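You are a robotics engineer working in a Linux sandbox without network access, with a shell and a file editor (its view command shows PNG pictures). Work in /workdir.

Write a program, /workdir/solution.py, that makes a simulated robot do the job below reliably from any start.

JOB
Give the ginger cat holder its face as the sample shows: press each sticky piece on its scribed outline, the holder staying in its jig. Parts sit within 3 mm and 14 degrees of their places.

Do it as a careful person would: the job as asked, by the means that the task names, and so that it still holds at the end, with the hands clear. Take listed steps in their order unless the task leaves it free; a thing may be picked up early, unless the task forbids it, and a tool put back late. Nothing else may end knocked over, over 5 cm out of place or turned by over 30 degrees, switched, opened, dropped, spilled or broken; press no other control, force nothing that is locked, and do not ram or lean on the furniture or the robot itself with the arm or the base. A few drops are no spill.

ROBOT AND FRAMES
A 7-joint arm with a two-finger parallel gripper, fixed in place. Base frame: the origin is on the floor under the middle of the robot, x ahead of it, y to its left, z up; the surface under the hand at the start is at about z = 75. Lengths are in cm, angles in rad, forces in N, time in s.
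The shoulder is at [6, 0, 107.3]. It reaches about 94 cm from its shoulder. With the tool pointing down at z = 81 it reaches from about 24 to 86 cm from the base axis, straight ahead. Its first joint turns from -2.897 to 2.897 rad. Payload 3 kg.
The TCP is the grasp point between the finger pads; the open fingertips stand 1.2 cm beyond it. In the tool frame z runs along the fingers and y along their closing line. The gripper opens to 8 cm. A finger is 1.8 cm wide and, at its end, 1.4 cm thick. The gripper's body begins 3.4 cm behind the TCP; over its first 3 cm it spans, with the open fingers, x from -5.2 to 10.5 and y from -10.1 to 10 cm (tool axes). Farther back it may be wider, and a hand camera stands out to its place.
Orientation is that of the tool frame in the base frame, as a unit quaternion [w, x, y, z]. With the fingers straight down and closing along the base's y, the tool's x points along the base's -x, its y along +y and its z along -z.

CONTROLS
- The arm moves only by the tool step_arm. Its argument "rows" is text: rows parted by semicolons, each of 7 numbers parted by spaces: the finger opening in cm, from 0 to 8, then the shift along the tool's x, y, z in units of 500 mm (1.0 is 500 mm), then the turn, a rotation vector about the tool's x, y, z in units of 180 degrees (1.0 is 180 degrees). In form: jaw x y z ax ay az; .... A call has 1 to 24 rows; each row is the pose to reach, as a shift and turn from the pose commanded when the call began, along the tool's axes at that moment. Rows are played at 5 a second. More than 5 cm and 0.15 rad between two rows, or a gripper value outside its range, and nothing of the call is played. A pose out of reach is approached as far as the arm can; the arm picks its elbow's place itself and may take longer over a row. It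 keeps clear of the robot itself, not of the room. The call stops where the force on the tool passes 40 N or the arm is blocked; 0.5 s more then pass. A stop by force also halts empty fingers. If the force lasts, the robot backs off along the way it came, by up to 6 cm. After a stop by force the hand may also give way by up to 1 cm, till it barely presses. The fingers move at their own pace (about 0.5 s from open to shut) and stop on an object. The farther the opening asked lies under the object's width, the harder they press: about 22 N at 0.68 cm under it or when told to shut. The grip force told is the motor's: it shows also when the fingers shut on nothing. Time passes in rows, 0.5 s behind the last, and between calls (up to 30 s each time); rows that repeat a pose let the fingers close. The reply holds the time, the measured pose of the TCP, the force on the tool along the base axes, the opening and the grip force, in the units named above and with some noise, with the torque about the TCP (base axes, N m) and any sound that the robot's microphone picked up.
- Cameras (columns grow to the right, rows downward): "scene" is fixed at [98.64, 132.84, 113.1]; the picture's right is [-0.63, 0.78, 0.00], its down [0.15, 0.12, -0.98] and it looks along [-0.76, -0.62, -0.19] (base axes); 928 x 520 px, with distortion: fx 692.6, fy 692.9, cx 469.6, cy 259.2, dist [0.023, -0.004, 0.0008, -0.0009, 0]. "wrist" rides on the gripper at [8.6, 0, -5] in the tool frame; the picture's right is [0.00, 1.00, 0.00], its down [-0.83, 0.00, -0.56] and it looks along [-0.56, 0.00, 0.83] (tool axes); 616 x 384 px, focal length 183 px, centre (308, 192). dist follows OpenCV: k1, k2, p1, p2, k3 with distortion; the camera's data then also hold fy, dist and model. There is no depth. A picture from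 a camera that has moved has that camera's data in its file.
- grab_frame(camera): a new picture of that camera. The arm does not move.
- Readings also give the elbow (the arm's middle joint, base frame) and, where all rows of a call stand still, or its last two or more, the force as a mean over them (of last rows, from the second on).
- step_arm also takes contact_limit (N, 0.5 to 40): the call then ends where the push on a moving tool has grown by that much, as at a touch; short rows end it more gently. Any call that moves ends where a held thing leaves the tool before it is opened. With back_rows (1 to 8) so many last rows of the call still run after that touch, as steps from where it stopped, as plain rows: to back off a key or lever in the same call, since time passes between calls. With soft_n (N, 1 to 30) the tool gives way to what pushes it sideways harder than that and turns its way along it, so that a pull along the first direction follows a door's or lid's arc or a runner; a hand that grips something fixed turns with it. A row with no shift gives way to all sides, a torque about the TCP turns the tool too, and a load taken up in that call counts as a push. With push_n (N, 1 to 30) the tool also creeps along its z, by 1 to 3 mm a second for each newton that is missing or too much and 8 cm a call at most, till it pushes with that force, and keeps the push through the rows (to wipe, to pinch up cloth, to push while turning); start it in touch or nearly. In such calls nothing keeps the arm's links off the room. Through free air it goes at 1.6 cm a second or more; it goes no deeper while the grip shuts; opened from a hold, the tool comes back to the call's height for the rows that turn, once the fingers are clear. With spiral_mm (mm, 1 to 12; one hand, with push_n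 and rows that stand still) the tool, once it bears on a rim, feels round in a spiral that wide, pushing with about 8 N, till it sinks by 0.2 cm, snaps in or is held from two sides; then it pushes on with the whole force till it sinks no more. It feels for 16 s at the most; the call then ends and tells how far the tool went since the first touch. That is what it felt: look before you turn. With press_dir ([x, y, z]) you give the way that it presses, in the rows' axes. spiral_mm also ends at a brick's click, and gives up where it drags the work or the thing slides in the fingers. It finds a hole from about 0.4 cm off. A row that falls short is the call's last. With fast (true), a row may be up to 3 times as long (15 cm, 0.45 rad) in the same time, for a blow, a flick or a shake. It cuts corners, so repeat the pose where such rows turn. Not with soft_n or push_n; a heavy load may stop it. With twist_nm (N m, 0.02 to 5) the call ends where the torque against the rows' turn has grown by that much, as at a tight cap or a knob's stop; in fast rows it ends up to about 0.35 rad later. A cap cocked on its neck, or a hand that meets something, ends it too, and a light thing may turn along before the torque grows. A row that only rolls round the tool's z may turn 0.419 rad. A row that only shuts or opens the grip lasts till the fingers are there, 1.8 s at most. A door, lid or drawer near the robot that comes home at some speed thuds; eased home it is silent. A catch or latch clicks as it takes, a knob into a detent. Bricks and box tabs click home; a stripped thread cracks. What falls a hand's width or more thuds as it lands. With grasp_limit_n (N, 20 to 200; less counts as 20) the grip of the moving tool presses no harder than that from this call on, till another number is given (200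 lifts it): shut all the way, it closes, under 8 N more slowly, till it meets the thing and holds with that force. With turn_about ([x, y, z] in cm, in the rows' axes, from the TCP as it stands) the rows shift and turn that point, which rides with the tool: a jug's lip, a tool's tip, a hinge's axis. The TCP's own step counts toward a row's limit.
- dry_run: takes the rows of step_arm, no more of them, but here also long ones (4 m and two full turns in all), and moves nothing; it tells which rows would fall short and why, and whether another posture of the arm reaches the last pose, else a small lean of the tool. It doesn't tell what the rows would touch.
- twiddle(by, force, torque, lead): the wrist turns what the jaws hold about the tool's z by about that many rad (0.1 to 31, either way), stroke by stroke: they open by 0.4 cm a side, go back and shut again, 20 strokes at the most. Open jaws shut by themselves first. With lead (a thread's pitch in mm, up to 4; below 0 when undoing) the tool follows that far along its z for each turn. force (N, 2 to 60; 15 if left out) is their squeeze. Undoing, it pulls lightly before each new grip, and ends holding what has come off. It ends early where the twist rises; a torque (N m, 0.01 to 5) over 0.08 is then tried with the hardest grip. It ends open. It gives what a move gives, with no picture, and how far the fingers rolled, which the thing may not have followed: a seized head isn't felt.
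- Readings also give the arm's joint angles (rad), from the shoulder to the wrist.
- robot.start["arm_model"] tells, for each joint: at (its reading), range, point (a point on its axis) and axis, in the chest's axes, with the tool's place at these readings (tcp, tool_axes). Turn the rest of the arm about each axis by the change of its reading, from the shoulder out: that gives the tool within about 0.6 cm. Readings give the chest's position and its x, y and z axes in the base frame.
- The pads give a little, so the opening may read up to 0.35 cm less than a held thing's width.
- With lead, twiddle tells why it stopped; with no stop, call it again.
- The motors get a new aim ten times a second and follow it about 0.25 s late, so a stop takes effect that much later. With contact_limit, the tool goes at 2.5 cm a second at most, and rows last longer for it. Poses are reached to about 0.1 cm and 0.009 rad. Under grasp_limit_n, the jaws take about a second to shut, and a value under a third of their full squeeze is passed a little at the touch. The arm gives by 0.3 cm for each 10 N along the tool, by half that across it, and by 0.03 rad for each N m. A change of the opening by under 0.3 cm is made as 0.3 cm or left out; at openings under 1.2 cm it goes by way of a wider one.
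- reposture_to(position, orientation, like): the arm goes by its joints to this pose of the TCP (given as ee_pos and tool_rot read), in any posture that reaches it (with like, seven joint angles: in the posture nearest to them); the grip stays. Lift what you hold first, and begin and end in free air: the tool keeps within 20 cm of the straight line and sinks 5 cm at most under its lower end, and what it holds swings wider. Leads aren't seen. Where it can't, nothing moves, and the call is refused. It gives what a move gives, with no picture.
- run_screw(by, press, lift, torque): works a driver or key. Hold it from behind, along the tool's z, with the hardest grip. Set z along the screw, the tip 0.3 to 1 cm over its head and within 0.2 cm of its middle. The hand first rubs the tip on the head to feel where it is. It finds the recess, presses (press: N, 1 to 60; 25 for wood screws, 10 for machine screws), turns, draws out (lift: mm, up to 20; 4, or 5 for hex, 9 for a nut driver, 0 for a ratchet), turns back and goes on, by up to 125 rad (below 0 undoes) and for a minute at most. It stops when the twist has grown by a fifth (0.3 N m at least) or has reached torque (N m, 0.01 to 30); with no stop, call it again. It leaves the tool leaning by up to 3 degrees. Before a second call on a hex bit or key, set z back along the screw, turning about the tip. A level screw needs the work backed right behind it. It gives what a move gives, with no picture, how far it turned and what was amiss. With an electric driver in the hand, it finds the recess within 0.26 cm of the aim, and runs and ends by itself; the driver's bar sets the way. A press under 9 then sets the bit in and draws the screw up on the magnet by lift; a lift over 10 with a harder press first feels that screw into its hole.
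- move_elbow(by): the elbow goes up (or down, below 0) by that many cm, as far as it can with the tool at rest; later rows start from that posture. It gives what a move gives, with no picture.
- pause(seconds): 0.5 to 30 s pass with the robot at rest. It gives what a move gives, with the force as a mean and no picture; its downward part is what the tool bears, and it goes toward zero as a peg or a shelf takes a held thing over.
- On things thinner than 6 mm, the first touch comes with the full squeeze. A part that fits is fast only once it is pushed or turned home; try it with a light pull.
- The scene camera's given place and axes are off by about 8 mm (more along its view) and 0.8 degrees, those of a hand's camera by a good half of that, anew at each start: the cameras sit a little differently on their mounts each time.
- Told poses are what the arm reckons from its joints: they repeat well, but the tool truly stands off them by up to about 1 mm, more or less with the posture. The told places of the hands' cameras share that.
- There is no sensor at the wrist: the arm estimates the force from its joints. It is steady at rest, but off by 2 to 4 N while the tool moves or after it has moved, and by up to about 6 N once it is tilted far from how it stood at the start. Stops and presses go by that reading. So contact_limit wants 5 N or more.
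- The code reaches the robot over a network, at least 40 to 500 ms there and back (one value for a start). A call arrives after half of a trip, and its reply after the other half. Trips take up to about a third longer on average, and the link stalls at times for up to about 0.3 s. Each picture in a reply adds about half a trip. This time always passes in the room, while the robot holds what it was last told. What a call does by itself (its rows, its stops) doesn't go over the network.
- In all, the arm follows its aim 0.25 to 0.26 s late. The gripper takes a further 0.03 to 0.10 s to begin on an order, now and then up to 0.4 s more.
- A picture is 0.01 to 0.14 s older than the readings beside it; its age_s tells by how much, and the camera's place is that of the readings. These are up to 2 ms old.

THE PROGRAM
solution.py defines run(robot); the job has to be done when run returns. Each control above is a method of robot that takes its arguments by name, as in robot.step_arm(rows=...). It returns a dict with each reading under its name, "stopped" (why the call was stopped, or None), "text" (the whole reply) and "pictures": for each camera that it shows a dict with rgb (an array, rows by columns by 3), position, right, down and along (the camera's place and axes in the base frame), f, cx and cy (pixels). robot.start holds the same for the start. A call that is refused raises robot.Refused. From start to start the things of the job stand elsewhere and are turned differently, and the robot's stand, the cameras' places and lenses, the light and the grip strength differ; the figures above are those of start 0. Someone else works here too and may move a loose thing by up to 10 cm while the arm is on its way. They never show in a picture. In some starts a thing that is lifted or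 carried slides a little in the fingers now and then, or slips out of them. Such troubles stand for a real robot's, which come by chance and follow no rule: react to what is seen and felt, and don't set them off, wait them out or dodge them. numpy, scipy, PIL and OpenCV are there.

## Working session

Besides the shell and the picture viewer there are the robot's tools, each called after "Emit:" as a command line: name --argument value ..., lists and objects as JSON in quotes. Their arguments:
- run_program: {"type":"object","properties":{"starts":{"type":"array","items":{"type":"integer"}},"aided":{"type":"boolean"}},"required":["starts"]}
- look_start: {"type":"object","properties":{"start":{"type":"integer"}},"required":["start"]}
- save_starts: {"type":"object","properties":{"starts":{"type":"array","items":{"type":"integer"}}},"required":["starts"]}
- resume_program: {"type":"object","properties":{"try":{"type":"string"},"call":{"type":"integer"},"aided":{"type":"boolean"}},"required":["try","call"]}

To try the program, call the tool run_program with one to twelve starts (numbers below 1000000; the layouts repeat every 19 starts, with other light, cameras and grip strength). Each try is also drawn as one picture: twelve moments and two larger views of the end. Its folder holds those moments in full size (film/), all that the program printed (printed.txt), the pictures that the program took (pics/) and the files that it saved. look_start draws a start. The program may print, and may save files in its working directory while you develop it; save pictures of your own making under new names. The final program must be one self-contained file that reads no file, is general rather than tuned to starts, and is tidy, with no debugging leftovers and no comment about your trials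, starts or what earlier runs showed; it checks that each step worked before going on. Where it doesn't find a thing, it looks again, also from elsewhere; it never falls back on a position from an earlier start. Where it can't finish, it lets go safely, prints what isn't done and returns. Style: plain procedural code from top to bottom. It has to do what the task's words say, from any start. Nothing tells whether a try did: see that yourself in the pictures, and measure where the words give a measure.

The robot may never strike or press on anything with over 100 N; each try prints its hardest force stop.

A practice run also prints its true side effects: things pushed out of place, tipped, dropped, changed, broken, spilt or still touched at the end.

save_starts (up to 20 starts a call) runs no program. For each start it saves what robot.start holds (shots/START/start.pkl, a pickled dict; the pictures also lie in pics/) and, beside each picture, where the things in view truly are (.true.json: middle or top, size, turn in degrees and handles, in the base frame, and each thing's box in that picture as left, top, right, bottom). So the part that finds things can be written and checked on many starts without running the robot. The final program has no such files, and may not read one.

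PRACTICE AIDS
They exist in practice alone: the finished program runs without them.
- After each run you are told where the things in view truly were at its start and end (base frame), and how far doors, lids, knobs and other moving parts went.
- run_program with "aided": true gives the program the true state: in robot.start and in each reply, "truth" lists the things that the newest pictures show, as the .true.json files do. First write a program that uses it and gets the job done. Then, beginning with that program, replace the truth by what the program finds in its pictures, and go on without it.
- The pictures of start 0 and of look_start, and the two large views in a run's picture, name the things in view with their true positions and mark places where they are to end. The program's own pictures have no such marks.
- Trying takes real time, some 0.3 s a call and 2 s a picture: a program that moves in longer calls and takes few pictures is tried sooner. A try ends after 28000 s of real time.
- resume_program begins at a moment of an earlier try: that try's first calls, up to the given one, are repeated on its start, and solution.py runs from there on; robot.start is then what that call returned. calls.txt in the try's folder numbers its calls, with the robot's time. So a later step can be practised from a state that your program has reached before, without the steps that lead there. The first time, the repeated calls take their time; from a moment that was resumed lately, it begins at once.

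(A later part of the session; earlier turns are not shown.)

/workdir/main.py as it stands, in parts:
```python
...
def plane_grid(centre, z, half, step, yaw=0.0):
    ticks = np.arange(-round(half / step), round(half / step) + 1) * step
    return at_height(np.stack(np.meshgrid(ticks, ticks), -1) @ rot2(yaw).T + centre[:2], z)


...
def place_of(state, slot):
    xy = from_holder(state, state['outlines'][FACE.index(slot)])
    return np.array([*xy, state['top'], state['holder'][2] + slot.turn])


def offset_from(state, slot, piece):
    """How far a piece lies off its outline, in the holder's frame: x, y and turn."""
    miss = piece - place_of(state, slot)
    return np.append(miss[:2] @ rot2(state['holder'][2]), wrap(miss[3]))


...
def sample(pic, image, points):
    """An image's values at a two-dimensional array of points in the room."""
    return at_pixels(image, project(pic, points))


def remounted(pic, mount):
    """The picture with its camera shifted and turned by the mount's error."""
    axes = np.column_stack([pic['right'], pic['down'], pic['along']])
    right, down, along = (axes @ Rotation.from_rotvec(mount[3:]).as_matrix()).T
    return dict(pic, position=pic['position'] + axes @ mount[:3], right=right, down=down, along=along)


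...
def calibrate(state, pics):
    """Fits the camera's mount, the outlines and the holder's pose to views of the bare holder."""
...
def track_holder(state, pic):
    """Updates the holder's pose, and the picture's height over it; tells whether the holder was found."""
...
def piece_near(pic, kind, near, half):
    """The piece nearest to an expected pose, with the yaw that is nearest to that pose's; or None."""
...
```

Emit:
run_program --starts '[312,313,314,315,316,317,318,319,320,321,322,323]'

```text
start 312: the program ran to its end; ended at 308 s after 197 calls; force stops 0; side effects: none; picture: runs/038_start312/film.png
truly, at the start (base frame, cm): nose patch middle [18.0, 66.4, 76.6], turned -4.0 degrees; eye patch middle [14.4, 66.7, 76.6], turned -4.0 degrees; eye patch middle [21.6, 66.2, 76.6], turned -4.0 degrees; ear patch middle [15.9, 62.0, 76.6], turned -4.0 degrees; ear patch middle [20.7, 61.6, 76.6], turned -4.0 degrees; cream whisker middle [13.7, 56.5, 76.6], turned 86.0 degrees; cream whisker middle [17.3, 56.3, 76.6], turned 86.0 degrees; cream whisker middle [20.9, 56.0, 76.6], turned 86.0 degrees; cream whisker middle [24.5, 55.8, 76.6], turned 86.0 degrees; sample middle [-11.2, 55.2, 79.9], turned 0.0 degrees; ginger cat holder middle [2.2, 55.9, 76.0], turned 0.0 degrees; steel jig plate middle [2.2, 56.0, 75.5], turned 0.0 degrees; leather patch middle [5.4, 68.7, 75.6], turned -165.0 degrees; brown whisker middle [-20.4, 59.4, 75.6], turned 164.0 degrees; leather patch middle [5.6, 68.7, 75.4], turned -164.0 degrees; leather patch middle [5.2, 68.8, 75.3], turned -166.0 degrees
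truly, at the end (base frame, cm): nose patch middle [2.2, 54.6, 76.4], turned -1.0 degrees; eye patch middle [0.4, 56.6, 76.4], turned 0.0 degrees; eye patch middle [4.0, 56.6, 76.4], turned 0.0 degrees; ear patch middle [-1.8, 58.7, 76.4], turned 14.0 degrees; ear patch middle [6.2, 58.7, 76.4], turned -14.0 degrees; cream whisker middle [-0.6, 53.2, 76.4], turned -166.0 degrees; cream whisker middle [-0.7, 54.8, 76.4], turned 172.0 degrees; cream whisker middle [4.9, 53.1, 76.4], turned 165.0 degrees; cream whisker middle [5.0, 54.7, 76.4], turned 10.0 degrees; ginger cat holder middle [2.2, 55.9, 76.0], turned 0.0 degrees; steel jig plate middle [2.2, 56.0, 75.5], turned 0.0 degrees; leather patch middle [5.4, 68.7, 75.6], turned -165.0 degrees; leather patch middle [5.6, 68.7, 75.4], turned -164.0 degrees; leather patch middle [5.2, 68.8, 75.3], turned -166.0 degrees; leather patch middle [5.6, 68.7, 75.2], turned -163.0 degrees; sample middle [-11.2, 55.2, 79.9], turned 0.0 degrees
All nine pieces are pressed on their outlines.

start 313: the program ran to its end; ended at 364 s after 194 calls; force stops 0; side effects: none; picture: runs/038_start313/film.png
truly, at the start (base frame, cm): nose patch middle [58.2, 41.5, 76.6], turned -45.0 degrees; eye patch middle [55.7, 44.1, 76.6], turned -45.0 degrees; eye patch middle [60.8, 39.0, 76.6], turned -45.0 degrees; ear patch middle [53.7, 39.5, 76.6], turned -45.0 degrees; ear patch middle [57.1, 36.1, 76.6], turned -45.0 degrees; cream whisker middle [48.5, 36.8, 76.6], turned 45.0 degrees; cream whisker middle [51.0, 34.3, 76.6], turned 45.0 degrees; cream whisker middle [53.6, 31.8, 76.6], turned 45.0 degrees; cream whisker middle [56.1, 29.2, 76.6], turned 45.0 degrees
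truly, at the end (base frame, cm): nose patch middle [40.0, 44.0, 76.4], turned -45.0 degrees; eye patch middle [42.8, 44.2, 76.4], turned -46.0 degrees; eye patch middle [40.3, 46.8, 76.4], turned -45.0 degrees; ear patch middle [40.2, 49.8, 76.4], turned -31.0 degrees; ear patch middle [45.8, 44.2, 76.4], turned -60.0 degrees; cream whisker middle [37.0, 45.0, 76.4], turned 149.0 degrees; cream whisker middle [38.1, 46.3, 76.4], turned 126.0 degrees; cream whisker middle [41.0, 41.0, 76.4], turned 121.0 degrees; cream whisker middle [42.3, 42.1, 76.4], turned -35.0 degrees; ginger cat holder middle [41.1, 45.0, 76.0], turned -45.0 degrees; steel jig plate middle [41.2, 45.1, 75.5], turned -45.0 degrees; leather patch middle [52.3, 51.8, 75.6], turned 150.0 degrees; leather patch middle [52.5, 51.7, 75.4], turned 151.0 degrees; leather patch middle [52.3, 52.1, 75.3], turned 149.0 degrees; leather patch middle [52.3, 52.0, 75.1], turned 150.0 degrees; sample middle [31.1, 54.0, 79.9], turned -45.0 degrees
All nine pieces are pressed on their outlines.

start 314: the program ran to its end; ended at 337 s after 194 calls; force stops 0; side effects: none; picture: runs/038_start314/film.png
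truly, at the start (base frame, cm): nose patch middle [23.3, 63.2, 76.6], turned 3.0 degrees; eye patch middle [19.7, 63.1, 76.6], turned 3.0 degrees; eye patch middle [26.9, 63.5, 76.6], turned 3.0 degrees; ear patch middle [21.7, 58.6, 76.6], turned 3.0 degrees; ear patch middle [26.5, 58.8, 76.6], turned 3.0 degrees; cream whisker middle [20.2, 52.9, 76.6], turned 93.0 degrees; cream whisker middle [23.8, 53.1, 76.6], turned 93.0 degrees; cream whisker middle [27.4, 53.3, 76.6], turned 93.0 degrees; cream whisker middle [31.0, 53.5, 76.6], turned 93.0 degrees; sample middle [-6.2, 55.2, 79.9], turned 0.0 degrees; ginger cat holder middle [7.2, 55.9, 76.0], turned 0.0 degrees; steel jig plate middle [7.2, 56.0, 75.5], turned 0.0 degrees; brown whisker middle [-15.4, 59.4, 75.6], turned 164.0 degrees; brown whisker middle [-15.6, 61.3, 75.6], turned 28.0 degrees; brown nose middle [-18.0, 60.1, 75.5], turned -174.0 degrees; brown cat holder middle [-18.0, 59.4, 75.3], turned -174.0 degrees
truly, at the end (base frame, cm): nose patch middle [7.2, 54.4, 76.4], turned 0.0 degrees; eye patch middle [5.5, 56.5, 76.4], turned -2.0 degrees; eye patch middle [9.0, 56.5, 76.4], turned -1.0 degrees; ear patch middle [11.3, 58.6, 76.4], turned -14.0 degrees; ear patch middle [3.4, 58.6, 76.4], turned 14.0 degrees; cream whisker middle [4.5, 53.0, 76.4], turned -166.0 degrees; cream whisker middle [4.2, 54.7, 76.4], turned 172.0 degrees; cream whisker middle [10.0, 53.0, 76.4], turned 166.0 degrees; cream whisker middle [10.3, 54.8, 76.4], turned 11.0 degrees; ginger cat holder middle [7.2, 55.9, 76.0], turned 0.0 degrees; steel jig plate middle [7.2, 56.0, 75.5], turned 0.0 degrees; leather patch middle [10.4, 68.7, 75.6], turned -165.0 degrees; leather patch middle [10.6, 68.7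, 75.4], turned -164.0 degrees; leather patch middle [10.2, 68.8, 75.3], turned -166.0 degrees; sample middle [-6.2, 55.2, 79.9], turned 0.0 degrees; pattern sheet middle [-4.5, 68.8, 75.0], its own corners [[-4.9, 75.2, 75.2], [-10.7, 70.6, 75.0], [-4.2, 62.3, 75.0], [1.6, 66.9, 75.0]], 100% lying open
All nine pieces are pressed on their outlines.

start 315: the program ran to its end; ended at 328 s after 192 calls; force stops 0; side effects: none; picture: runs/038_start315/film.png
truly, at the start (base frame, cm): nose patch middle [23.0, 66.5, 76.6], turned 2.0 degrees; eye patch middle [19.4, 66.5, 76.6], turned 2.0 degrees; eye patch middle [26.6, 66.7, 76.6], turned 2.0 degrees; ear patch middle [21.3, 61.9, 76.6], turned 2.0 degrees; ear patch middle [26.1, 62.1, 76.6], turned 2.0 degrees; cream whisker middle [19.6, 56.3, 76.6], turned 92.0 degrees; cream whisker middle [23.2, 56.4, 76.6], turned 92.0 degrees; cream whisker middle [26.8, 56.5, 76.6], turned 92.0 degrees; cream whisker middle [30.4, 56.6, 76.6], turned 92.0 degrees
truly, at the end (base frame, cm): nose patch middle [7.2, 54.4, 76.4], turned -1.0 degrees; eye patch middle [5.3, 56.5, 76.4], turned 1.0 degrees; eye patch middle [9.0, 56.5, 76.4], turned 1.0 degrees; ear patch middle [3.2, 58.7, 76.4], turned 15.0 degrees; ear patch middle [11.2, 58.6, 76.4], turned -14.0 degrees; cream whisker middle [4.3, 53.0, 76.4], turned -166.0 degrees; cream whisker middle [4.1, 54.7, 76.4], turned 170.0 degrees; cream whisker middle [10.0, 53.1, 76.4], turned 166.0 degrees; cream whisker middle [10.1, 54.6, 76.4], turned 13.0 degrees; ginger cat holder middle [7.1, 55.8, 76.0], turned 0.0 degrees; steel jig plate middle [7.2, 56.0, 75.5], turned 0.0 degrees; leather patch middle [10.4, 68.7, 75.6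], turned -165.0 degrees; leather patch middle [10.6, 68.7, 75.4], turned -164.0 degrees; leather patch middle [10.2, 68.8, 75.3], turned -166.0 degrees; leather patch middle [10.6, 68.7, 75.2], turned -163.0 degrees; sample middle [-6.2, 55.2, 79.9], turned 0.0 degrees
All nine pieces are pressed on their outlines.

start 316: the program ran to its end; ended at 421 s after 220 calls; force stops 0; side effects: none; picture: runs/038_start316/film.png
truly, at the start (base frame, cm): nose patch middle [33.4, 65.1, 76.6], turned -1.0 degrees; eye patch middle [29.8, 65.3, 76.6], turned -1.0 degrees; eye patch middle [37.0, 65.2, 76.6], turned -1.0 degrees; ear patch middle [31.5, 60.6, 76.6], turned -1.0 degrees; ear patch middle [36.3, 60.5, 76.6], turned -1.0 degrees; cream whisker middle [29.6, 55.1, 76.6], turned 89.0 degrees; cream whisker middle [33.2, 55.0, 76.6], turned 89.0 degrees; cream whisker middle [36.8, 55.0, 76.6], turned 89.0 degrees; cream whisker middle [40.4, 54.9, 76.6], turned 89.0 degrees; sample middle [3.8, 55.1, 79.9], turned 0.0 degrees; rivet press ram middle [-20.0, 69.0, 89.5], slid to -0.0 (shut 0.0, open 2.6); rivet press lever middle [-23.4, 72.8, 103.9], turned to -0.0 degrees (shut 0.0, open 55.0); brown whisker middle [-5.5, 59.4, 75.6], turned 164.0 degrees; brown whisker middle [-10.4, 58.8, 75.6], turned 28.0 degrees; brown nose middle [-8.1, 60.1, 75.5], turned -174.0 degrees; brown cat holder middle [-8.0, 59.4, 75.3], turned -174.0 degrees
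truly, at the end (base frame, cm): nose patch middle [17.2, 54.4, 76.4], turned 0.0 degrees; eye patch middle [15.3, 56.6, 76.4], turned -1.0 degrees; eye patch middle [19.0, 56.5, 76.4], turned -1.0 degrees; ear patch middle [21.0, 58.6, 76.4], turned -14.0 degrees; ear patch middle [13.3, 58.6, 76.4], turned 14.0 degrees; cream whisker middle [14.4, 52.9, 76.4], turned -166.0 degrees; cream whisker middle [14.1, 54.6, 76.4], turned 169.0 degrees; cream whisker middle [19.8, 53.0, 76.4], turned 166.0 degrees; cream whisker middle [20.1, 54.7, 76.4], turned 11.0 degrees; ginger cat holder middle [17.2, 55.9, 76.0], turned 0.0 degrees; steel jig plate middle [17.2, 56.0, 75.5], turned 0.0 degrees; leather patch middle [20.4, 68.7, 75.6], turned -165.0 degrees; leather patch middle [20.5, 68.7, 75.4], turned -164.0 degrees; leather patch middle [20.1, 68.8, 75.3], turned -166.0 degrees; leather patch middle [20.2, 68.7, 75.1], turned -165.0 degrees; sample middle [3.8, 55.1, 79.9], turned 0.0 degrees
truly, parts that move: rivet press ram slides from 0 (shut) to 26 (open) mm: -0 at the start, -0 to -0 on the way, -0 at the end; rivet press lever turns from 0 (shut) to 55 (open) degrees: -0 at the start, -0 to -0 on the way, -0 at the end
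All nine pieces are pressed on their outlines.

start 317: the program ran to its end; ended at 333 s after 195 calls; force stops 0; side effects: none; picture: runs/038_start317/film.png
truly, at the start (base frame, cm): nose patch middle [67.2, -13.2, 76.6], turned -93.0 degrees; eye patch middle [67.4, -9.6, 76.6], turned -93.0 degrees; eye patch middle [67.1, -16.8, 76.6], turned -93.0 degrees; ear patch middle [62.7, -11.2, 76.6], turned -93.0 degrees; ear patch middle [62.5, -16.0, 76.6], turned -93.0 degrees; cream whisker middle [57.3, -9.1, 76.6], turned -3.0 degrees; cream whisker middle [57.1, -12.7, 76.6], turned -3.0 degrees; cream whisker middle [56.9, -16.3, 76.6], turned -3.0 degrees; cream whisker middle [56.7, -19.9, 76.6], turned -3.0 degrees; ginger cat holder middle [55.9, 2.8, 76.0], turned -90.0 degrees; steel jig plate middle [56.0, 2.8, 75.5], turned -90.0 degrees; sample middle [55.1, 16.2, 79.9], turned -90.0 degrees; patch rest middle [61.6, -14.7, 75.7], turned -93.0 degrees; leather patch middle [68.7, -0.3, 75.6], turned 105.0 degrees; leather patch middle [68.7, -0.5, 75.4], turned 107.0 degrees; leather patch middle [68.8, -0.1, 75.3], turned 104.0 degrees
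truly, at the end (base frame, cm): nose patch middle [54.6, 2.9, 76.4], turned -91.0 degrees; eye patch middle [56.7, 4.6, 76.4], turned -89.0 degrees; eye patch middle [56.6, 1.2, 76.4], turned -71.0 degrees; ear patch middle [58.7, 6.9, 76.4], turned -73.0 degrees; ear patch middle [58.7, -1.0, 76.4], turned -105.0 degrees; cream whisker middle [53.2, 5.7, 76.4], turned 104.0 degrees; cream whisker middle [54.8, 5.8, 76.4], turned 81.0 degrees; cream whisker middle [53.1, 0.1, 76.4], turned 76.0 degrees; cream whisker middle [54.8, -0.1, 76.4], turned -79.0 degrees; ginger cat holder middle [55.9, 2.9, 76.0], turned -90.0 degrees; steel jig plate middle [56.0, 2.8, 75.5], turned -90.0 degrees; leather patch middle [68.7, -0.3, 75.6], turned 105.0 degrees; leather patch middle [68.7, -0.5, 75.4], turned 107.0 degrees; leather patch middle [68.8, -0.1, 75.3], turned 104.0 degrees; leather patch middle [68.7, -0.5, 75.2], turned 107.0 degrees; sample middle [55.1, 16.2, 79.9], turned -90.0 degrees
All nine pieces are pressed on their outlines.

start 318: the program ran to its end; ended at 386 s after 195 calls; force stops 0; side effects: none; picture: runs/038_start318/film.png
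truly, at the start (base frame, cm): nose patch middle [27.6, 74.3, 76.6], turned 3.0 degrees; eye patch middle [24.0, 74.2, 76.6], turned 3.0 degrees; eye patch middle [31.2, 74.6, 76.6], turned 3.0 degrees; ear patch middle [26.1, 69.7, 76.6], turned 3.0 degrees; ear patch middle [30.9, 70.0, 76.6], turned 3.0 degrees; cream whisker middle [24.6, 64.0, 76.6], turned 93.0 degrees; cream whisker middle [28.2, 64.2, 76.6], turned 93.0 degrees; cream whisker middle [31.8, 64.4, 76.6], turned 93.0 degrees; cream whisker middle [35.4, 64.6, 76.6], turned 93.0 degrees; patch rest middle [29.7, 68.9, 75.7], turned 3.0 degrees; ginger cat holder middle [12.2, 65.9, 76.0], turned 0.0 degrees; steel jig plate middle [12.2, 66.0, 75.5], turned 0.0 degrees
truly, at the end (base frame, cm): nose patch middle [12.2, 64.4, 76.4], turned 0.0 degrees; eye patch middle [10.4, 66.6, 76.4], turned -3.0 degrees; eye patch middle [14.0, 66.5, 76.4], turned -2.0 degrees; ear patch middle [8.3, 68.6, 76.4], turned 13.0 degrees; ear patch middle [16.2, 68.5, 76.4], turned -14.0 degrees; cream whisker middle [9.4, 63.0, 76.4], turned -166.0 degrees; cream whisker middle [9.2, 64.8, 76.4], turned 172.0 degrees; cream whisker middle [15.0, 63.0, 76.4], turned 166.0 degrees; cream whisker middle [15.2, 64.6, 76.4], turned 13.0 degrees; ginger cat holder middle [12.2, 65.9, 76.0], turned 0.0 degrees; steel jig plate middle [12.2, 66.0, 75.5], turned 0.0 degrees; leather patch middle [15.4, 78.7, 75.6], turned -165.0 degrees; leather patch middle [15.5, 78.7, 75.4], turned -164.0 degrees; leather patch middle [15.1, 78.8, 75.3], turned -166.0 degrees; leather patch middle [15.5, 78.7, 75.2], turned -163.0 degrees; sample middle [-1.2, 65.1, 79.9], turned 0.0 degrees
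All nine pieces are pressed on their outlines.

start 319: the program ran to its end; ended at 314 s after 202 calls; force stops 0; side effects: none; picture: runs/038_start319/film.png
truly, at the start (base frame, cm): nose patch middle [18.4, 65.9, 76.6], turned -5.0 degrees; eye patch middle [14.8, 66.3, 76.6], turned -5.0 degrees; eye patch middle [22.0, 65.7, 76.6], turned -5.0 degrees; ear patch middle [16.2, 61.5, 76.6], turned -5.0 degrees; ear patch middle [21.0, 61.2, 76.6], turned -5.0 degrees; cream whisker middle [13.9, 56.1, 76.6], turned 85.0 degrees; cream whisker middle [17.5, 55.8, 76.6], turned 85.0 degrees; cream whisker middle [21.1, 55.5, 76.6], turned 85.0 degrees; cream whisker middle [24.7, 55.2, 76.6], turned 85.0 degrees; ginger cat holder middle [2.2, 55.9, 76.0], turned 0.0 degrees; sample middle [-11.2, 55.2, 79.9], turned 0.0 degrees; steel jig plate middle [2.2, 56.0, 75.5], turned 0.0 degrees; patch rest middle [19.7, 60.3, 75.7], turned -5.0 degrees; leather patch middle [5.4, 68.7, 75.6], turned -165.0 degrees; leather patch middle [5.6, 68.7, 75.4], turned -164.0 degrees; leather patch middle [5.2, 68.8, 75.3], turned -166.0 degrees
truly, at the end (base frame, cm): nose patch middle [2.2, 54.6, 76.4], turned -2.0 degrees; eye patch middle [0.5, 56.7, 76.4], turned 0.0 degrees; eye patch middle [4.1, 56.6, 76.4], turned 3.0 degrees; ear patch middle [-1.6, 58.9, 76.4], turned 13.0 degrees; ear patch middle [6.3, 58.7, 76.4], turned -15.0 degrees; cream whisker middle [-0.6, 53.2, 76.4], turned -167.0 degrees; cream whisker middle [-0.7, 54.6, 76.4], turned 173.0 degrees; cream whisker middle [5.1, 53.1, 76.4], turned 165.0 degrees; cream whisker middle [5.2, 54.8, 76.4], turned 8.0 degrees; ginger cat holder middle [2.3, 56.0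, 76.0], turned -1.0 degrees; steel jig plate middle [2.2, 56.0, 75.5], turned 0.0 degrees; leather patch middle [5.4, 68.7, 75.6], turned -165.0 degrees; leather patch middle [5.6, 68.7, 75.4], turned -164.0 degrees; leather patch middle [5.2, 68.8, 75.3], turned -166.0 degrees; leather patch middle [5.6, 68.7, 75.2], turned -163.0 degrees; sample middle [-11.2, 55.2, 79.9], turned 0.0 degrees
All nine pieces are pressed on their outlines.

start 320: the program ran to its end; ended at 460 s after 279 calls; force stops 0; side effects: none; picture: runs/038_start320/film.png
truly, at the start (base frame, cm): nose patch middle [18.7, 75.3, 76.6], turned -2.0 degrees; eye patch middle [15.1, 75.5, 76.6], turned -2.0 degrees; eye patch middle [22.3, 75.2, 76.6], turned -2.0 degrees; ear patch middle [16.7, 70.8, 76.6], turned -2.0 degrees; ear patch middle [21.5, 70.6, 76.6], turned -2.0 degrees; cream whisker middle [14.7, 65.3, 76.6], turned 88.0 degrees; cream whisker middle [18.3, 65.1, 76.6], turned 88.0 degrees; cream whisker middle [21.9, 65.0, 76.6], turned 88.0 degrees; cream whisker middle [25.5, 64.9, 76.6], turned 88.0 degrees; ginger cat holder middle [2.2, 65.9, 76.0], turned 0.0 degrees; steel jig plate middle [2.2, 66.0, 75.5], turned 0.0 degrees; patch rest middle [20.3, 69.7, 75.7], turned -2.0 degrees; sample middle [-11.2, 65.2, 79.9], turned 0.0 degrees
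truly, at the end (base frame, cm): nose patch middle [2.3, 64.6, 76.4], turned -1.0 degrees; eye patch middle [4.0, 66.6, 76.4], turned -4.0 degrees; eye patch middle [0.6, 66.6, 76.4], turned -2.0 degrees; ear patch middle [6.2, 68.7, 76.4], turned -15.0 degrees; ear patch middle [-1.7, 68.7, 76.4], turned 15.0 degrees; cream whisker middle [-0.6, 63.2, 76.4], turned -163.0 degrees; cream whisker middle [-0.9, 64.8, 76.4], turned 170.0 degrees; cream whisker middle [4.8, 63.0, 76.4], turned 165.0 degrees; cream whisker middle [5.0, 64.6, 76.4], turned 12.0 degrees; ginger cat holder middle [2.2, 65.8, 76.0], turned 0.0 degrees; steel jig plate middle [2.2, 66.0, 75.5], turned 0.0 degrees; leather patch middle [5.4, 78.7, 75.6], turned -165.0 degrees; leather patch middle [5.6, 78.7, 75.4], turned -164.0 degrees; leather patch middle [5.2, 78.8, 75.3], turned -166.0 degrees; leather patch middle [5.2, 78.7, 75.1], turned -165.0 degrees; sample middle [-11.2, 65.2, 79.9], turned 0.0 degrees
All nine pieces are pressed on their outlines.

start 321: the program ran to its end; ended at 348 s after 214 calls; force stops 0; side effects: none; picture: runs/038_start321/film.png
truly, at the start (base frame, cm): nose patch middle [33.7, 64.4, 76.6], turned -4.0 degrees; eye patch middle [30.1, 64.7, 76.6], turned -4.0 degrees; eye patch middle [37.3, 64.2, 76.6], turned -4.0 degrees; ear patch middle [31.6, 59.9, 76.6], turned -4.0 degrees; ear patch middle [36.4, 59.6, 76.6], turned -4.0 degrees; cream whisker middle [29.4, 54.5, 76.6], turned 86.0 degrees; cream whisker middle [33.0, 54.3, 76.6], turned 86.0 degrees; cream whisker middle [36.6, 54.0, 76.6], turned 86.0 degrees; cream whisker middle [40.2, 53.8, 76.6], turned 86.0 degrees; patch rest middle [35.1, 58.7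, 75.7], turned -4.0 degrees; ginger cat holder middle [17.2, 55.9, 76.0], turned 0.0 degrees; steel jig plate middle [17.2, 56.0, 75.5], turned 0.0 degrees; leather patch middle [20.4, 68.7, 75.6], turned -165.0 degrees; leather patch middle [20.5, 68.7, 75.4], turned -164.0 degrees; leather patch middle [20.5, 68.7, 75.2], turned -163.0 degrees; leather patch middle [20.1, 68.8, 75.3], turned -166.0 degrees
truly, at the end (base frame, cm): nose patch middle [17.2, 54.5, 76.4], turned 0.0 degrees; eye patch middle [15.4, 56.5, 76.4], turned 1.0 degrees; eye patch middle [19.0, 56.6, 76.4], turned 2.0 degrees; ear patch middle [13.1, 58.6, 76.4], turned 16.0 degrees; ear patch middle [21.0, 58.6, 76.4], turned -14.0 degrees; cream whisker middle [14.4, 53.0, 76.4], turned -166.0 degrees; cream whisker middle [14.1, 54.8, 76.4], turned 168.0 degrees; cream whisker middle [19.9, 53.1, 76.4], turned 167.0 degrees; cream whisker middle [20.1, 54.8, 76.4], turned 8.0 degrees; ginger cat holder middle [17.1, 55.9, 76.0], turned 0.0 degrees; steel jig plate middle [17.2, 56.0, 75.5], turned 0.0 degrees; leather patch middle [20.4, 68.7, 75.6], turned -165.0 degrees; leather patch middle [20.5, 68.7, 75.4], turned -164.0 degrees; leather patch middle [20.1, 68.8, 75.3], turned -166.0 degrees; leather patch middle [20.5, 68.7, 75.2], turned -163.0 degrees; leather patch middle [20.2, 68.7, 75.1], turned -165.0 degrees
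All nine pieces are pressed on their outlines.

start 322: the program ran to its end; ended at 341 s after 208 calls; force stops 0; side effects: none; picture: runs/038_start322/film.png
truly, at the start (base frame, cm): nose patch middle [22.6, 70.6, 76.6], turned 6.0 degrees; eye patch middle [19.0, 70.2, 76.6], turned 6.0 degrees; eye patch middle [26.2, 71.0, 76.6], turned 6.0 degrees; ear patch middle [21.3, 65.8, 76.6], turned 6.0 degrees; ear patch middle [26.1, 66.4, 76.6], turned 6.0 degrees; cream whisker middle [20.1, 60.1, 76.6], turned 96.0 degrees; cream whisker middle [23.7, 60.5, 76.6], turned 96.0 degrees; cream whisker middle [27.3, 60.9, 76.6], turned 96.0 degrees; cream whisker middle [30.9, 61.3, 76.6], turned 96.0 degrees
truly, at the end (base frame, cm): nose patch middle [7.2, 59.4, 76.4], turned 0.0 degrees; eye patch middle [5.4, 61.5, 76.4], turned 1.0 degrees; eye patch middle [8.9, 61.6, 76.4], turned 0.0 degrees; ear patch middle [11.1, 63.8, 76.4], turned -11.0 degrees; ear patch middle [3.2, 63.6, 76.4], turned 14.0 degrees; cream whisker middle [4.3, 58.0, 76.4], turned -166.0 degrees; cream whisker middle [4.2, 59.7, 76.4], turned 171.0 degrees; cream whisker middle [10.0, 58.1, 76.4], turned 166.0 degrees; cream whisker middle [10.1, 59.8, 76.4], turned 10.0 degrees; ginger cat holder middle [7.1, 60.9, 76.0], turned 0.0 degrees; steel jig plate middle [7.2, 61.0, 75.5], turned 0.0 degrees; leather patch middle [10.4, 73.7, 75.6], turned -165.0 degrees; leather patch middle [10.6, 73.7, 75.4], turned -164.0 degrees; leather patch middle [10.2, 73.8, 75.3], turned -166.0 degrees; leather patch middle [10.6, 73.7, 75.2], turned -163.0 degrees; sample middle [-6.2, 60.2, 79.9], turned 0.0 degrees
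All nine pieces are pressed on their outlines.

start 323: the program ran to its end; ended at 386 s after 214 calls; force stops 0; side effects: none; picture: runs/038_start323/film.png
truly, at the start (base frame, cm): nose patch middle [23.0, 70.0, 76.6], turned -5.0 degrees; eye patch middle [19.4, 70.3, 76.6], turned -5.0 degrees; eye patch middle [26.6, 69.7, 76.6], turned -5.0 degrees; ear patch middle [20.8, 65.6, 76.6], turned -5.0 degrees; ear patch middle [25.6, 65.2, 76.6], turned -5.0 degrees; cream whisker middle [18.5, 60.2, 76.6], turned 85.0 degrees; cream whisker middle [22.1, 59.9, 76.6], turned 85.0 degrees; cream whisker middle [25.7, 59.6, 76.6], turned 85.0 degrees; cream whisker middle [29.3, 59.2, 76.6], turned 85.0 degrees; sample middle [-6.2, 60.2, 79.9], turned 0.0 degrees; ginger cat holder middle [7.2, 60.9, 76.0], turned 0.0 degrees; brown whisker middle [-15.4, 64.4, 75.6], turned 164.0 degrees; steel jig plate middle [7.2, 61.0, 75.5], turned 0.0 degrees; brown whisker middle [-15.6, 66.3, 75.6], turned 28.0 degrees; brown nose middle [-18.0, 65.1, 75.5], turned -174.0 degrees; brown cat holder middle [-18.0, 64.4, 75.3], turned -174.0 degrees
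truly, at the end (base frame, cm): nose patch middle [7.3, 59.5, 76.4], turned -1.0 degrees; eye patch middle [5.5, 61.5, 76.4], turned -1.0 degrees; eye patch middle [9.1, 61.6, 76.4], turned -1.0 degrees; ear patch middle [3.4, 63.7, 76.4], turned 13.0 degrees; ear patch middle [11.3, 63.6, 76.4], turned -15.0 degrees; cream whisker middle [4.5, 58.0, 76.4], turned -167.0 degrees; cream whisker middle [4.4, 59.8, 76.4], turned 170.0 degrees; cream whisker middle [10.1, 58.0, 76.4], turned 162.0 degrees; cream whisker middle [10.2, 59.6, 76.4], turned 11.0 degrees; ginger cat holder middle [7.3, 60.9, 76.0], turned -1.0 degrees; steel jig plate middle [7.2, 61.0, 75.5], turned 0.0 degrees; leather patch middle [10.4, 73.7, 75.6], turned -165.0 degrees; leather patch middle [10.6, 73.7, 75.4], turned -164.0 degrees; leather patch middle [10.2, 73.8, 75.3], turned -166.0 degrees; leather patch middle [10.6, 73.7, 75.2], turned -163.0 degrees; sample middle [-6.2, 60.2, 79.9], turned 0.0 degrees
All nine pieces are pressed on their outlines.
```

```bash
cd /workdir; ls runs/038_start312 runs/038_start312/film; cat runs/038_start312/printed.txt | head; for s in 312 313 314 315 316 317 318 319 320 321 322 323; do stat -c '%y %n' runs/038_start$s/film.png; done; cat > dev/measure38.py <<'E'
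import numpy as np
D={
312:((2.2,55.9,0),[('n',2.2,54.6,-1),('e',.4,56.6,0),('e',4.0,56.6,0),('r',-1.8,58.7,14),('r',6.2,58.7,-14),('w',-.6,53.2,-166),('w',-.7,54.8,172),('w',4.9,53.1,165),('w',5.0,54.7,10)]),
313:((41.1,45.0,-45),[('n',40,44,-45),('e',42.8,44.2,0),('e',40.3,46.8,0),('r',40.2,49.8,-31),('r',45.8,44.2,-60),('w',37,45,149),('w',38.1,46.3,126),('w',41,41,121),('w',42.3,42.1,-35)]),
314:((7.2,55.9,0),[('n',7.2,54.4,0),('e',5.5,56.5,0),('e',9,56.5,0),('r',11.3,58.6,-14),('r',3.4,58.6,14),('w',4.5,53,-166),('w',4.2,54.7,172),('w',10,53,166),('w',10.3,54.8,11)]),
315:((7.1,55.8,0),[('n',7.2,54.4,-1),('e',5.3,56.5,0),('e',9,56.5,0),('r',3.2,58.7,15),('r',11.2,58.6,-14),('w',4.3,53,-166),('w',4.1,54.7,170),('w',10,53.1,166),('w',10.1,54.6,13)]),
316:((17.2,55.9,0),[('n',17.2,54.4,0),('e',15.3,56.6,0),('e',19,56.5,0),('r',21,58.6,-14),('r',13.3,58.6,14),('w',14.4,52.9,-166),('w',14.1,54.6,169),('w',19.8,53,166),('w',20.1,54.7,11)]),
317:((55.9,2.9,-90),[('n',54.6,2.9,-91),('e',56.7,4.6,0),('e',56.6,1.2,0),('r',58.7,6.9,-73),('r',58.7,-1,-105),('w',53.2,5.7,104),('w',54.8,5.8,81),('w',53.1,.1,76),('w',54.8,-.1,-79)]),
318:((12.2,65.9,0),[('n',12.2,64.4,0),('e',10.4,66.6,0),('e',14,66.5,0),('r',8.3,68.6,13),('r',16.2,68.5,-14),('w',9.4,63,-166),('w',9.2,64.8,172),('w',15,63,166),('w',15.2,64.6,13)]),
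319:((2.3,56.0,-1),[('n',2.2,54.6,-2),('e',.5,56.7,0),('e',4.1,56.6,0),('r',-1.6,58.9,13),('r',6.3,58.7,-15),('w',-.6,53.2,-167),('w',-.7,54.6,173),('w',5.1,53.1,165),('w',5.2,54.8,8)]),
320:((2.2,65.8,0),[('n',2.3,64.6,-1),('e',4,66.6,0),('e',.6,66.6,0),('r',6.2,68.7,-15),('r',-1.7,68.7,15),('w',-.6,63.2,-163),('w',-.9,64.8,170),('w',4.8,63,165),('w',5,64.6,12)]),
321:((17.1,55.9,0),[('n',17.2,54.5,0),('e',15.4,56.5,0),('e',19,56.6,0),('r',13.1,58.6,16),('r',21,58.6,-14),('w',14.4,53,-166),('w',14.1,54.8,168),('w',19.9,53.1,167),('w',20.1,54.8,8)]),
322:((7.1,60.9,0),[('n',7.2,59.4,0),('e',5.4,61.5,0),('e',8.9,61.6,0),('r',11.1,63.8,-11),('r',3.2,63.6,14),('w',4.3,58,-166),('w',4.2,59.7,171),('w',10,58.1,166),('w',10.1,59.8,10)]),
323:((7.3,60.9,-1),[('n',7.3,59.5,-1),('e',5.5,61.5,0),('e',9.1,61.6,0),('r',3.4,63.7,13),('r',11.3,63.6,-15),('w',4.5,58,-167),('w',4.4,59.8,170),('w',10.1,58,162),('w',10.2,59.6,11)]),
}
S={'n':[(0,-1.28,0)],'e':[(1.8,.69,0),(-1.8,.69,0)],'r':[(3.9,2.59,-14),(-3.9,2.59,14)],'w':[(3,-1.115,10),(-3,-1.115,-10),(2.8,-2.815,-14),(-2.8,-2.815,14)]}
off={'n':-.1,'r':.2,'e':0,'w':0}
R=lambda a:np.array([[np.cos(a),-np.sin(a)],[np.sin(a),np.cos(a)]])
for s,(h,ps) in D.items():
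    out=[];ts=[]
    for k,x,y,t in ps:
        p=np.array([x,y])-R(np.radians(t))@[0,off[k]]
        q=(p-h[:2])@R(np.radians(h[2]))
        b=min(S[k],key=lambda v:np.hypot(*(q-v[:2])))
        per=180 if k=='w' else 360
        out.append(np.hypot(*(q-b[:2])));ts.append(0 if k=='e' else abs((t-h[2]-b[2]+per/2)%per-per/2))
    print(s,np.round(np.array(out)*10,1),'max mm %.1f'%(10*max(out)),'max deg',max(ts))
E
python dev/measure38.py
```

```text
runs/038_start312:
calls.txt
film
film.png
pics
printed.txt
solution.py

runs/038_start312/film:
00_0s.png
01_12s.png
02_38s.png
03_54s.png
04_72s.png
05_95s.png
06_116s.png
07_153s.png
08_182s.png
09_214s.png
10_272s.png
11_308s.png
All nine pieces are pressed on their outlines.
1970-01-01 00:00:00.000000000 +0000 runs/038_start312/film.png
1970-01-01 00:00:00.000000000 +0000 runs/038_start313/film.png
1970-01-01 00:00:00.000000000 +0000 runs/038_start314/film.png
1970-01-01 00:00:00.000000000 +0000 runs/038_start315/film.png
1970-01-01 00:00:00.000000000 +0000 runs/038_start316/film.png
1970-01-01 00:00:00.000000000 +0000 runs/038_start317/film.png
1970-01-01 00:00:00.000000000 +0000 runs/038_start318/film.png
1970-01-01 00:00:00.000000000 +0000 runs/038_start319/film.png
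1970-01-01 00:00:00.000000000 +0000 runs/038_start320/film.png
1970-01-01 00:00:00.000000000 +0000 runs/038_start321/film.png
1970-01-01 00:00:00.000000000 +0000 runs/038_start322/film.png
1970-01-01 00:00:00.000000000 +0000 runs/038_start323/film.png
312 [0.8 0.1 0.1 0.5 0.5 1.2 1.  1.  2.2] max mm 2.2 max deg 2.0
313 [1.3 0.6 0.4 0.9 0.7 1.3 1.  0.9 1.3] max mm 1.3 max deg 1.0
314 [1.2 1.3 0.9 1.7 1.7 1.3 0.8 0.8 1. ] max mm 1.7 max deg 2.0
315 [1.  0.1 1.  1.3 1.5 0.2 0.2 1.5 0.8] max mm 1.5 max deg 3.0
316 [1.2 1.  0.9 1.7 1.  1.9 2.1 2.2 1.3] max mm 2.2 max deg 1.0
317 [0.8 1.5 1.  0.5 0.5 1.2 1.  0.2 0.1] max mm 1.5 max deg 3.0
318 [1.2 0.1 0.9 1.  1.9 0.9 0.1 0.9 1.9] max mm 1.9 max deg 3.0
319 [0.8 0.2 0.6 0.5 0.2 0.6 3.4 0.6 0.9] max mm 3.4 max deg 4.0
320 [2.1 1.1 2.3 1.3 1.3 2.2 1.5 2.  2.2] max mm 2.3 max deg 3.0
321 [1.  1.3 1.  0.9 1.  1.3 0.1 0.2 0.1] max mm 1.3 max deg 2.0
322 [1.6 1.3 0.1 1.3 1.  0.8 1.3 1.  0.1] max mm 1.6 max deg 3.0
323 [0.3 1.2 0.4 0.5 0.2 1.4 1.2 0.6 1.6] max mm 1.6 max deg 3.0
```

View /workdir/runs/038_start320/film.png

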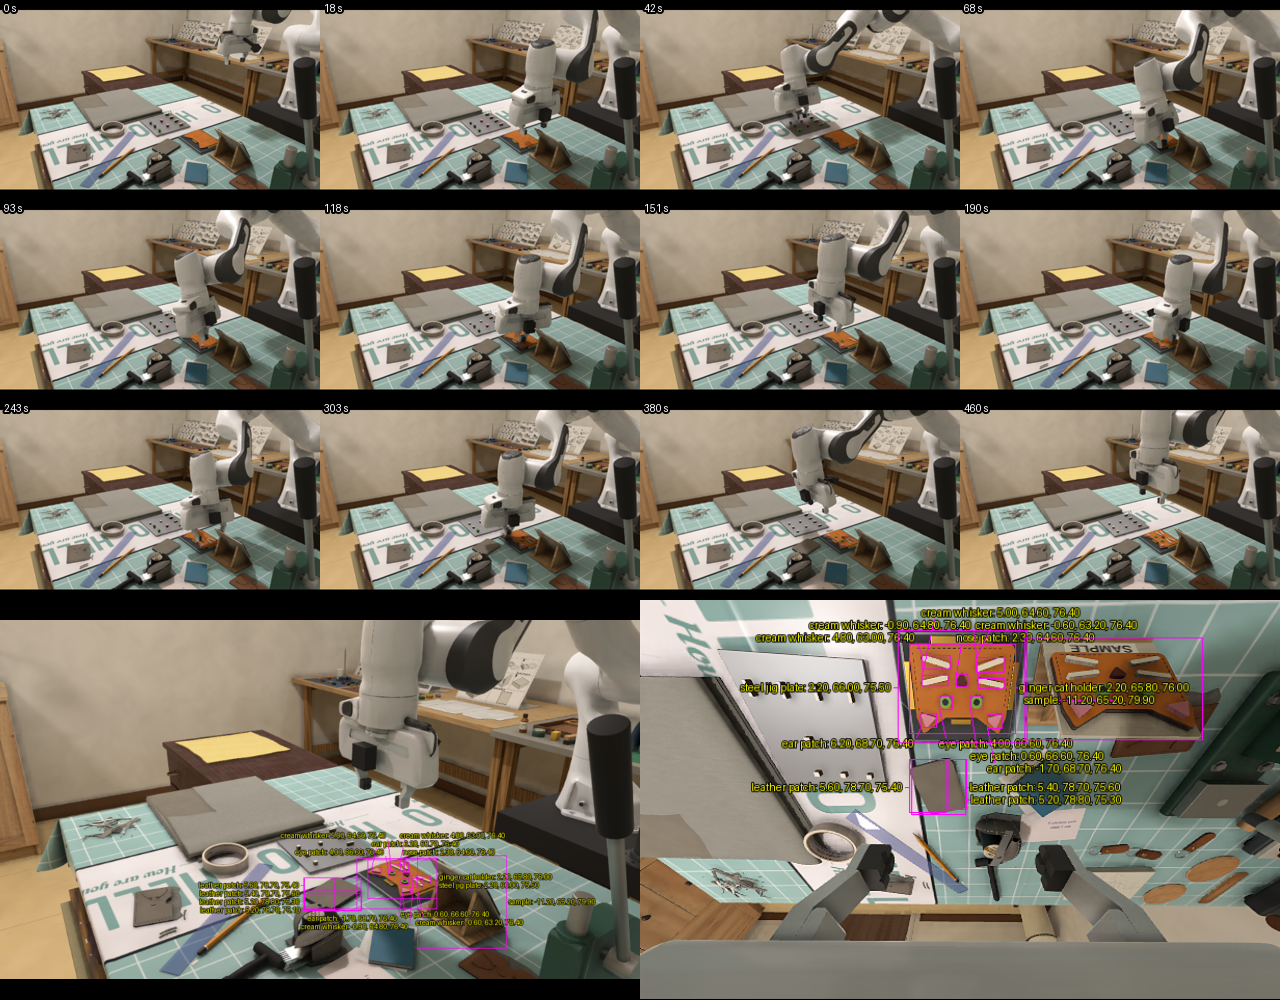

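```bash
cd /workdir; ls runs/038_start319/pics | tail -8; ls runs/038_start319/pics | wc -l; cat dev/pics.py; cat dev/calls.py; grep -n "grab_frame" runs/038_start319/calls.txt | cut -c1-90 | head -60; cat runs/038_start319/pics/$(ls runs/038_start319/pics | grep json | tail -1)
```

```text
216_wrist.json
216_wrist.png
223_wrist.json
223_wrist.png
229_wrist.json
229_wrist.png
236_wrist.json
236_wrist.png
102
import sys,glob,numpy as np,cv2
run=sys.argv[1]; crop=eval(sys.argv[2]); sc=float(sys.argv[3]); cols=int(sys.argv[4]); ims=[]
fs=sorted(glob.glob('runs/%s/pics/*_wrist.png'%run))
for n in map(int,sys.argv[5:]):
    f=[f for f in fs if int(f.split('/')[-1][:3])>=n][0]; im=cv2.imread(f)
    if crop: im=im[crop[1]:crop[3],crop[0]:crop[2]]
    im=cv2.resize(im,None,fx=sc,fy=sc,interpolation=cv2.INTER_CUBIC); cv2.putText(im,f.split('/')[-1][:3],(5,20),0,.7,(255,255,255),2); ims.append(im)
while len(ims)%cols: ims.append(ims[0]*0)
cv2.imwrite('/tmp/a.png',np.vstack([np.hstack(ims[k:k+cols]) for k in range(0,len(ims),cols)]))
import sys,pickle,numpy as np
sys.path.insert(0,'/workdir'); import main as M
np.set_printoptions(precision=2,suppress=True,linewidth=200,floatmode='fixed',sign=' ')
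D=pickle.load(open('runs/%s/log.pkl'%sys.argv[1],'rb')); L=D['log']; t=0
for e in L:
    r=e['reply']; c=r.get('clock',t); d=c-t; t=c
    if int(sys.argv[2])<=e['n']<=int(sys.argv[3]):
        if e['name']!='step_arm': print(e['n'],e['name'][:4]); continue
        s=dict(e['st']); M.note(s,r); h=s['hand']; ed=h[:3]+s['axes']@M.EDGE
        print(e['n'],'r%d'%len(e['args']['rows'].split(';')),'x%.1f'%(e['wall']/d),np.r_[M.to_holder(s,ed),ed[2]-s['top']],'%.0f'%(M.wrap(h[3]-s['holder'][2])*57.3),'jaw %.2f %.2f'%(s['jaw'],s['gap']),'F',s['force'].round(0).astype(int),'STOP' if r['stopped'] else '')
1:1 0.1 s grab_frame
4:4 3.8 s grab_frame
6:6 7.3 s grab_frame
8:8 10.3 s grab_frame
10:10 12.4 s grab_frame
12:12 15.6 s grab_frame
14:14 17.6 s grab_frame
16:16 20.1 s grab_frame
23:23 32.5 s grab_frame
25:25 33.7 s grab_frame
27:27 38.1 s grab_frame
33:33 46.6 s grab_frame
37:37 51.5 s grab_frame
43:43 63.7 s grab_frame
45:45 66.4 s grab_frame
51:51 74.9 s grab_frame
55:55 79.6 s grab_frame
61:61 91.0 s grab_frame
63:63 92.8 s grab_frame
70:70 104.5 s grab_frame
74:74 109.3 s grab_frame
80:80 121.8 s grab_frame
82:82 123.8 s grab_frame
89:89 135.0 s grab_frame
93:93 139.9 s grab_frame
95:95 143.3 s grab_frame
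97:97 144.6 s grab_frame
99:99 146.0 s grab_frame
106:106 161.2 s grab_frame
108:108 164.6 s grab_frame
114:114 173.4 s grab_frame
118:118 178.3 s grab_frame
124:124 190.1 s grab_frame
126:126 193.7 s grab_frame
133:133 203.5 s grab_frame
137:137 208.2 s grab_frame
143:143 219.6 s grab_frame
145:145 223.4 s grab_frame
151:151 231.9 s grab_frame
155:155 236.6 s grab_frame
161:161 248.8 s grab_frame
163:163 251.4 s grab_frame
171:171 263.5 s grab_frame
175:175 268.2 s grab_frame
181:181 280.1 s grab_frame
183:183 282.7 s grab_frame
190:190 294.0 s grab_frame
195:195 299.6 s grab_frame
201:201 311.7 s grab_frame
{"position": [2.1, 53.27, 89.08], "right": [-0.9999, 0.0116, 0.0014], "down": [0.0104, 0.8284, 0.5601], "along": [0.0053, 0.5601, -0.8284], "f": 182.8, "cx": 308.0, "cy": 192.0, "age_s": 0.093}
```

```bash
cd /workdir; ls runs/038_start319/pics | grep png | tr '\n' ' '; cat > dev/m319.py <<'E'
import sys,glob,json,numpy as np,cv2
sys.path.insert(0,'/workdir'); import main as M
run=sys.argv[1]
fs=sorted(glob.glob('runs/%s/pics/*_wrist.png'%run))
def load(f):
    d=json.load(open(f[:-4]+'.json')); p={k:(np.array(v,float) if isinstance(v,list) else v) for k,v in d.items()}
    p['rgb']=cv2.imread(f)[...,::-1].copy(); return p
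P=[load(f) for f in fs]
k=int(sys.argv[2])
hx,hy,hyaw=map(float,sys.argv[3:6])
st={'top':76.2,'holder':np.array([hx,hy,np.radians(hyaw)])}
print([f[-13:-10] for f in fs[k:k+6]])
print(M.calibrate(st,[dict(raw=p) for p in P[k:k+6]]),st['holder'],st['mount'])
print((st['outlines']-[(s.x,s.y) for s in M.FACE]).round(2).T)
bare=M.remounted(P[k+5],st['mount'])
g0=M.plane_grid(st['holder'],76.2,5.5,.0125,st['holder'][2]); im0=M.sample(bare,bare['rgb'],g0)
for f,p in list(zip(fs,P))[-9:]:
    pic=M.remounted(p,st['mount'])
    if abs(pic['position'][2]-89.2)>1.5 or not M.track_holder(st,pic): continue
    o=[]
    for s in M.FACE:
        q=M.piece_near(pic,s.kind,M.place_of(st,s),.9)
        o.append(None if q is None else round(10*float(np.linalg.norm(M.offset_from(st,s,q)[:2])),1))
    print(f[-13:-10],o)
g=M.plane_grid(st['holder'],76.2,5.5,.0125,st['holder'][2]); im=M.sample(pic,pic['rgb'],g)
cv2.imwrite('/tmp/a.png',np.hstack([im0,im])[::-1,:,::-1])
E
python dev/m319.py 038_start319 2 2.2 55.9 0
```

```text
000_scene.png 000_wrist.png 001_scene.png 004_wrist.png 007_wrist.png 009_wrist.png 012_wrist.png 014_wrist.png 017_wrist.png 019_wrist.png 028_wrist.png 030_wrist.png 033_wrist.png 040_wrist.png 045_wrist.png 053_wrist.png 056_wrist.png 063_wrist.png 067_wrist.png 075_wrist.png 077_wrist.png 086_wrist.png 091_wrist.png 098_wrist.png 101_wrist.png 109_wrist.png 113_wrist.png 116_wrist.png 118_wrist.png 120_wrist.png 129_wrist.png 131_wrist.png 138_wrist.png 142_wrist.png 150_wrist.png 152_wrist.png 160_wrist.png 164_wrist.png 171_wrist.png 173_wrist.png 180_wrist.png 184_wrist.png 191_wrist.png 194_wrist.png 202_wrist.png 207_wrist.png 214_wrist.png 216_wrist.png 223_wrist.png 229_wrist.png 236_wrist.png ['007', '009', '012', '014', '017', '019']
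True [2.16264679e+00 5.57989296e+01 3.25078549e-03] [-0.08356021 -0.02988456 -0.5985484  -0.0039409  -0.00182604 -0.0052478 ]
[[ 0.    0.   -0.    0.01 -0.   -0.   -0.   -0.   -0.  ]
 [ 0.   -0.   -0.   -0.   -0.    0.    0.   -0.    0.  ]]
191 [1.2, 0.4, 0.4, 2.4, 0.5, 1.2, 0.4, None, None]
214 [1.2, 0.3, 0.4, 2.5, 0.4, 1.3, 0.4, 0.7, None]
236 [1.2, 0.3, 0.4, 2.5, 0.4, 1.2, 0.3, 0.7, 0.4]
```

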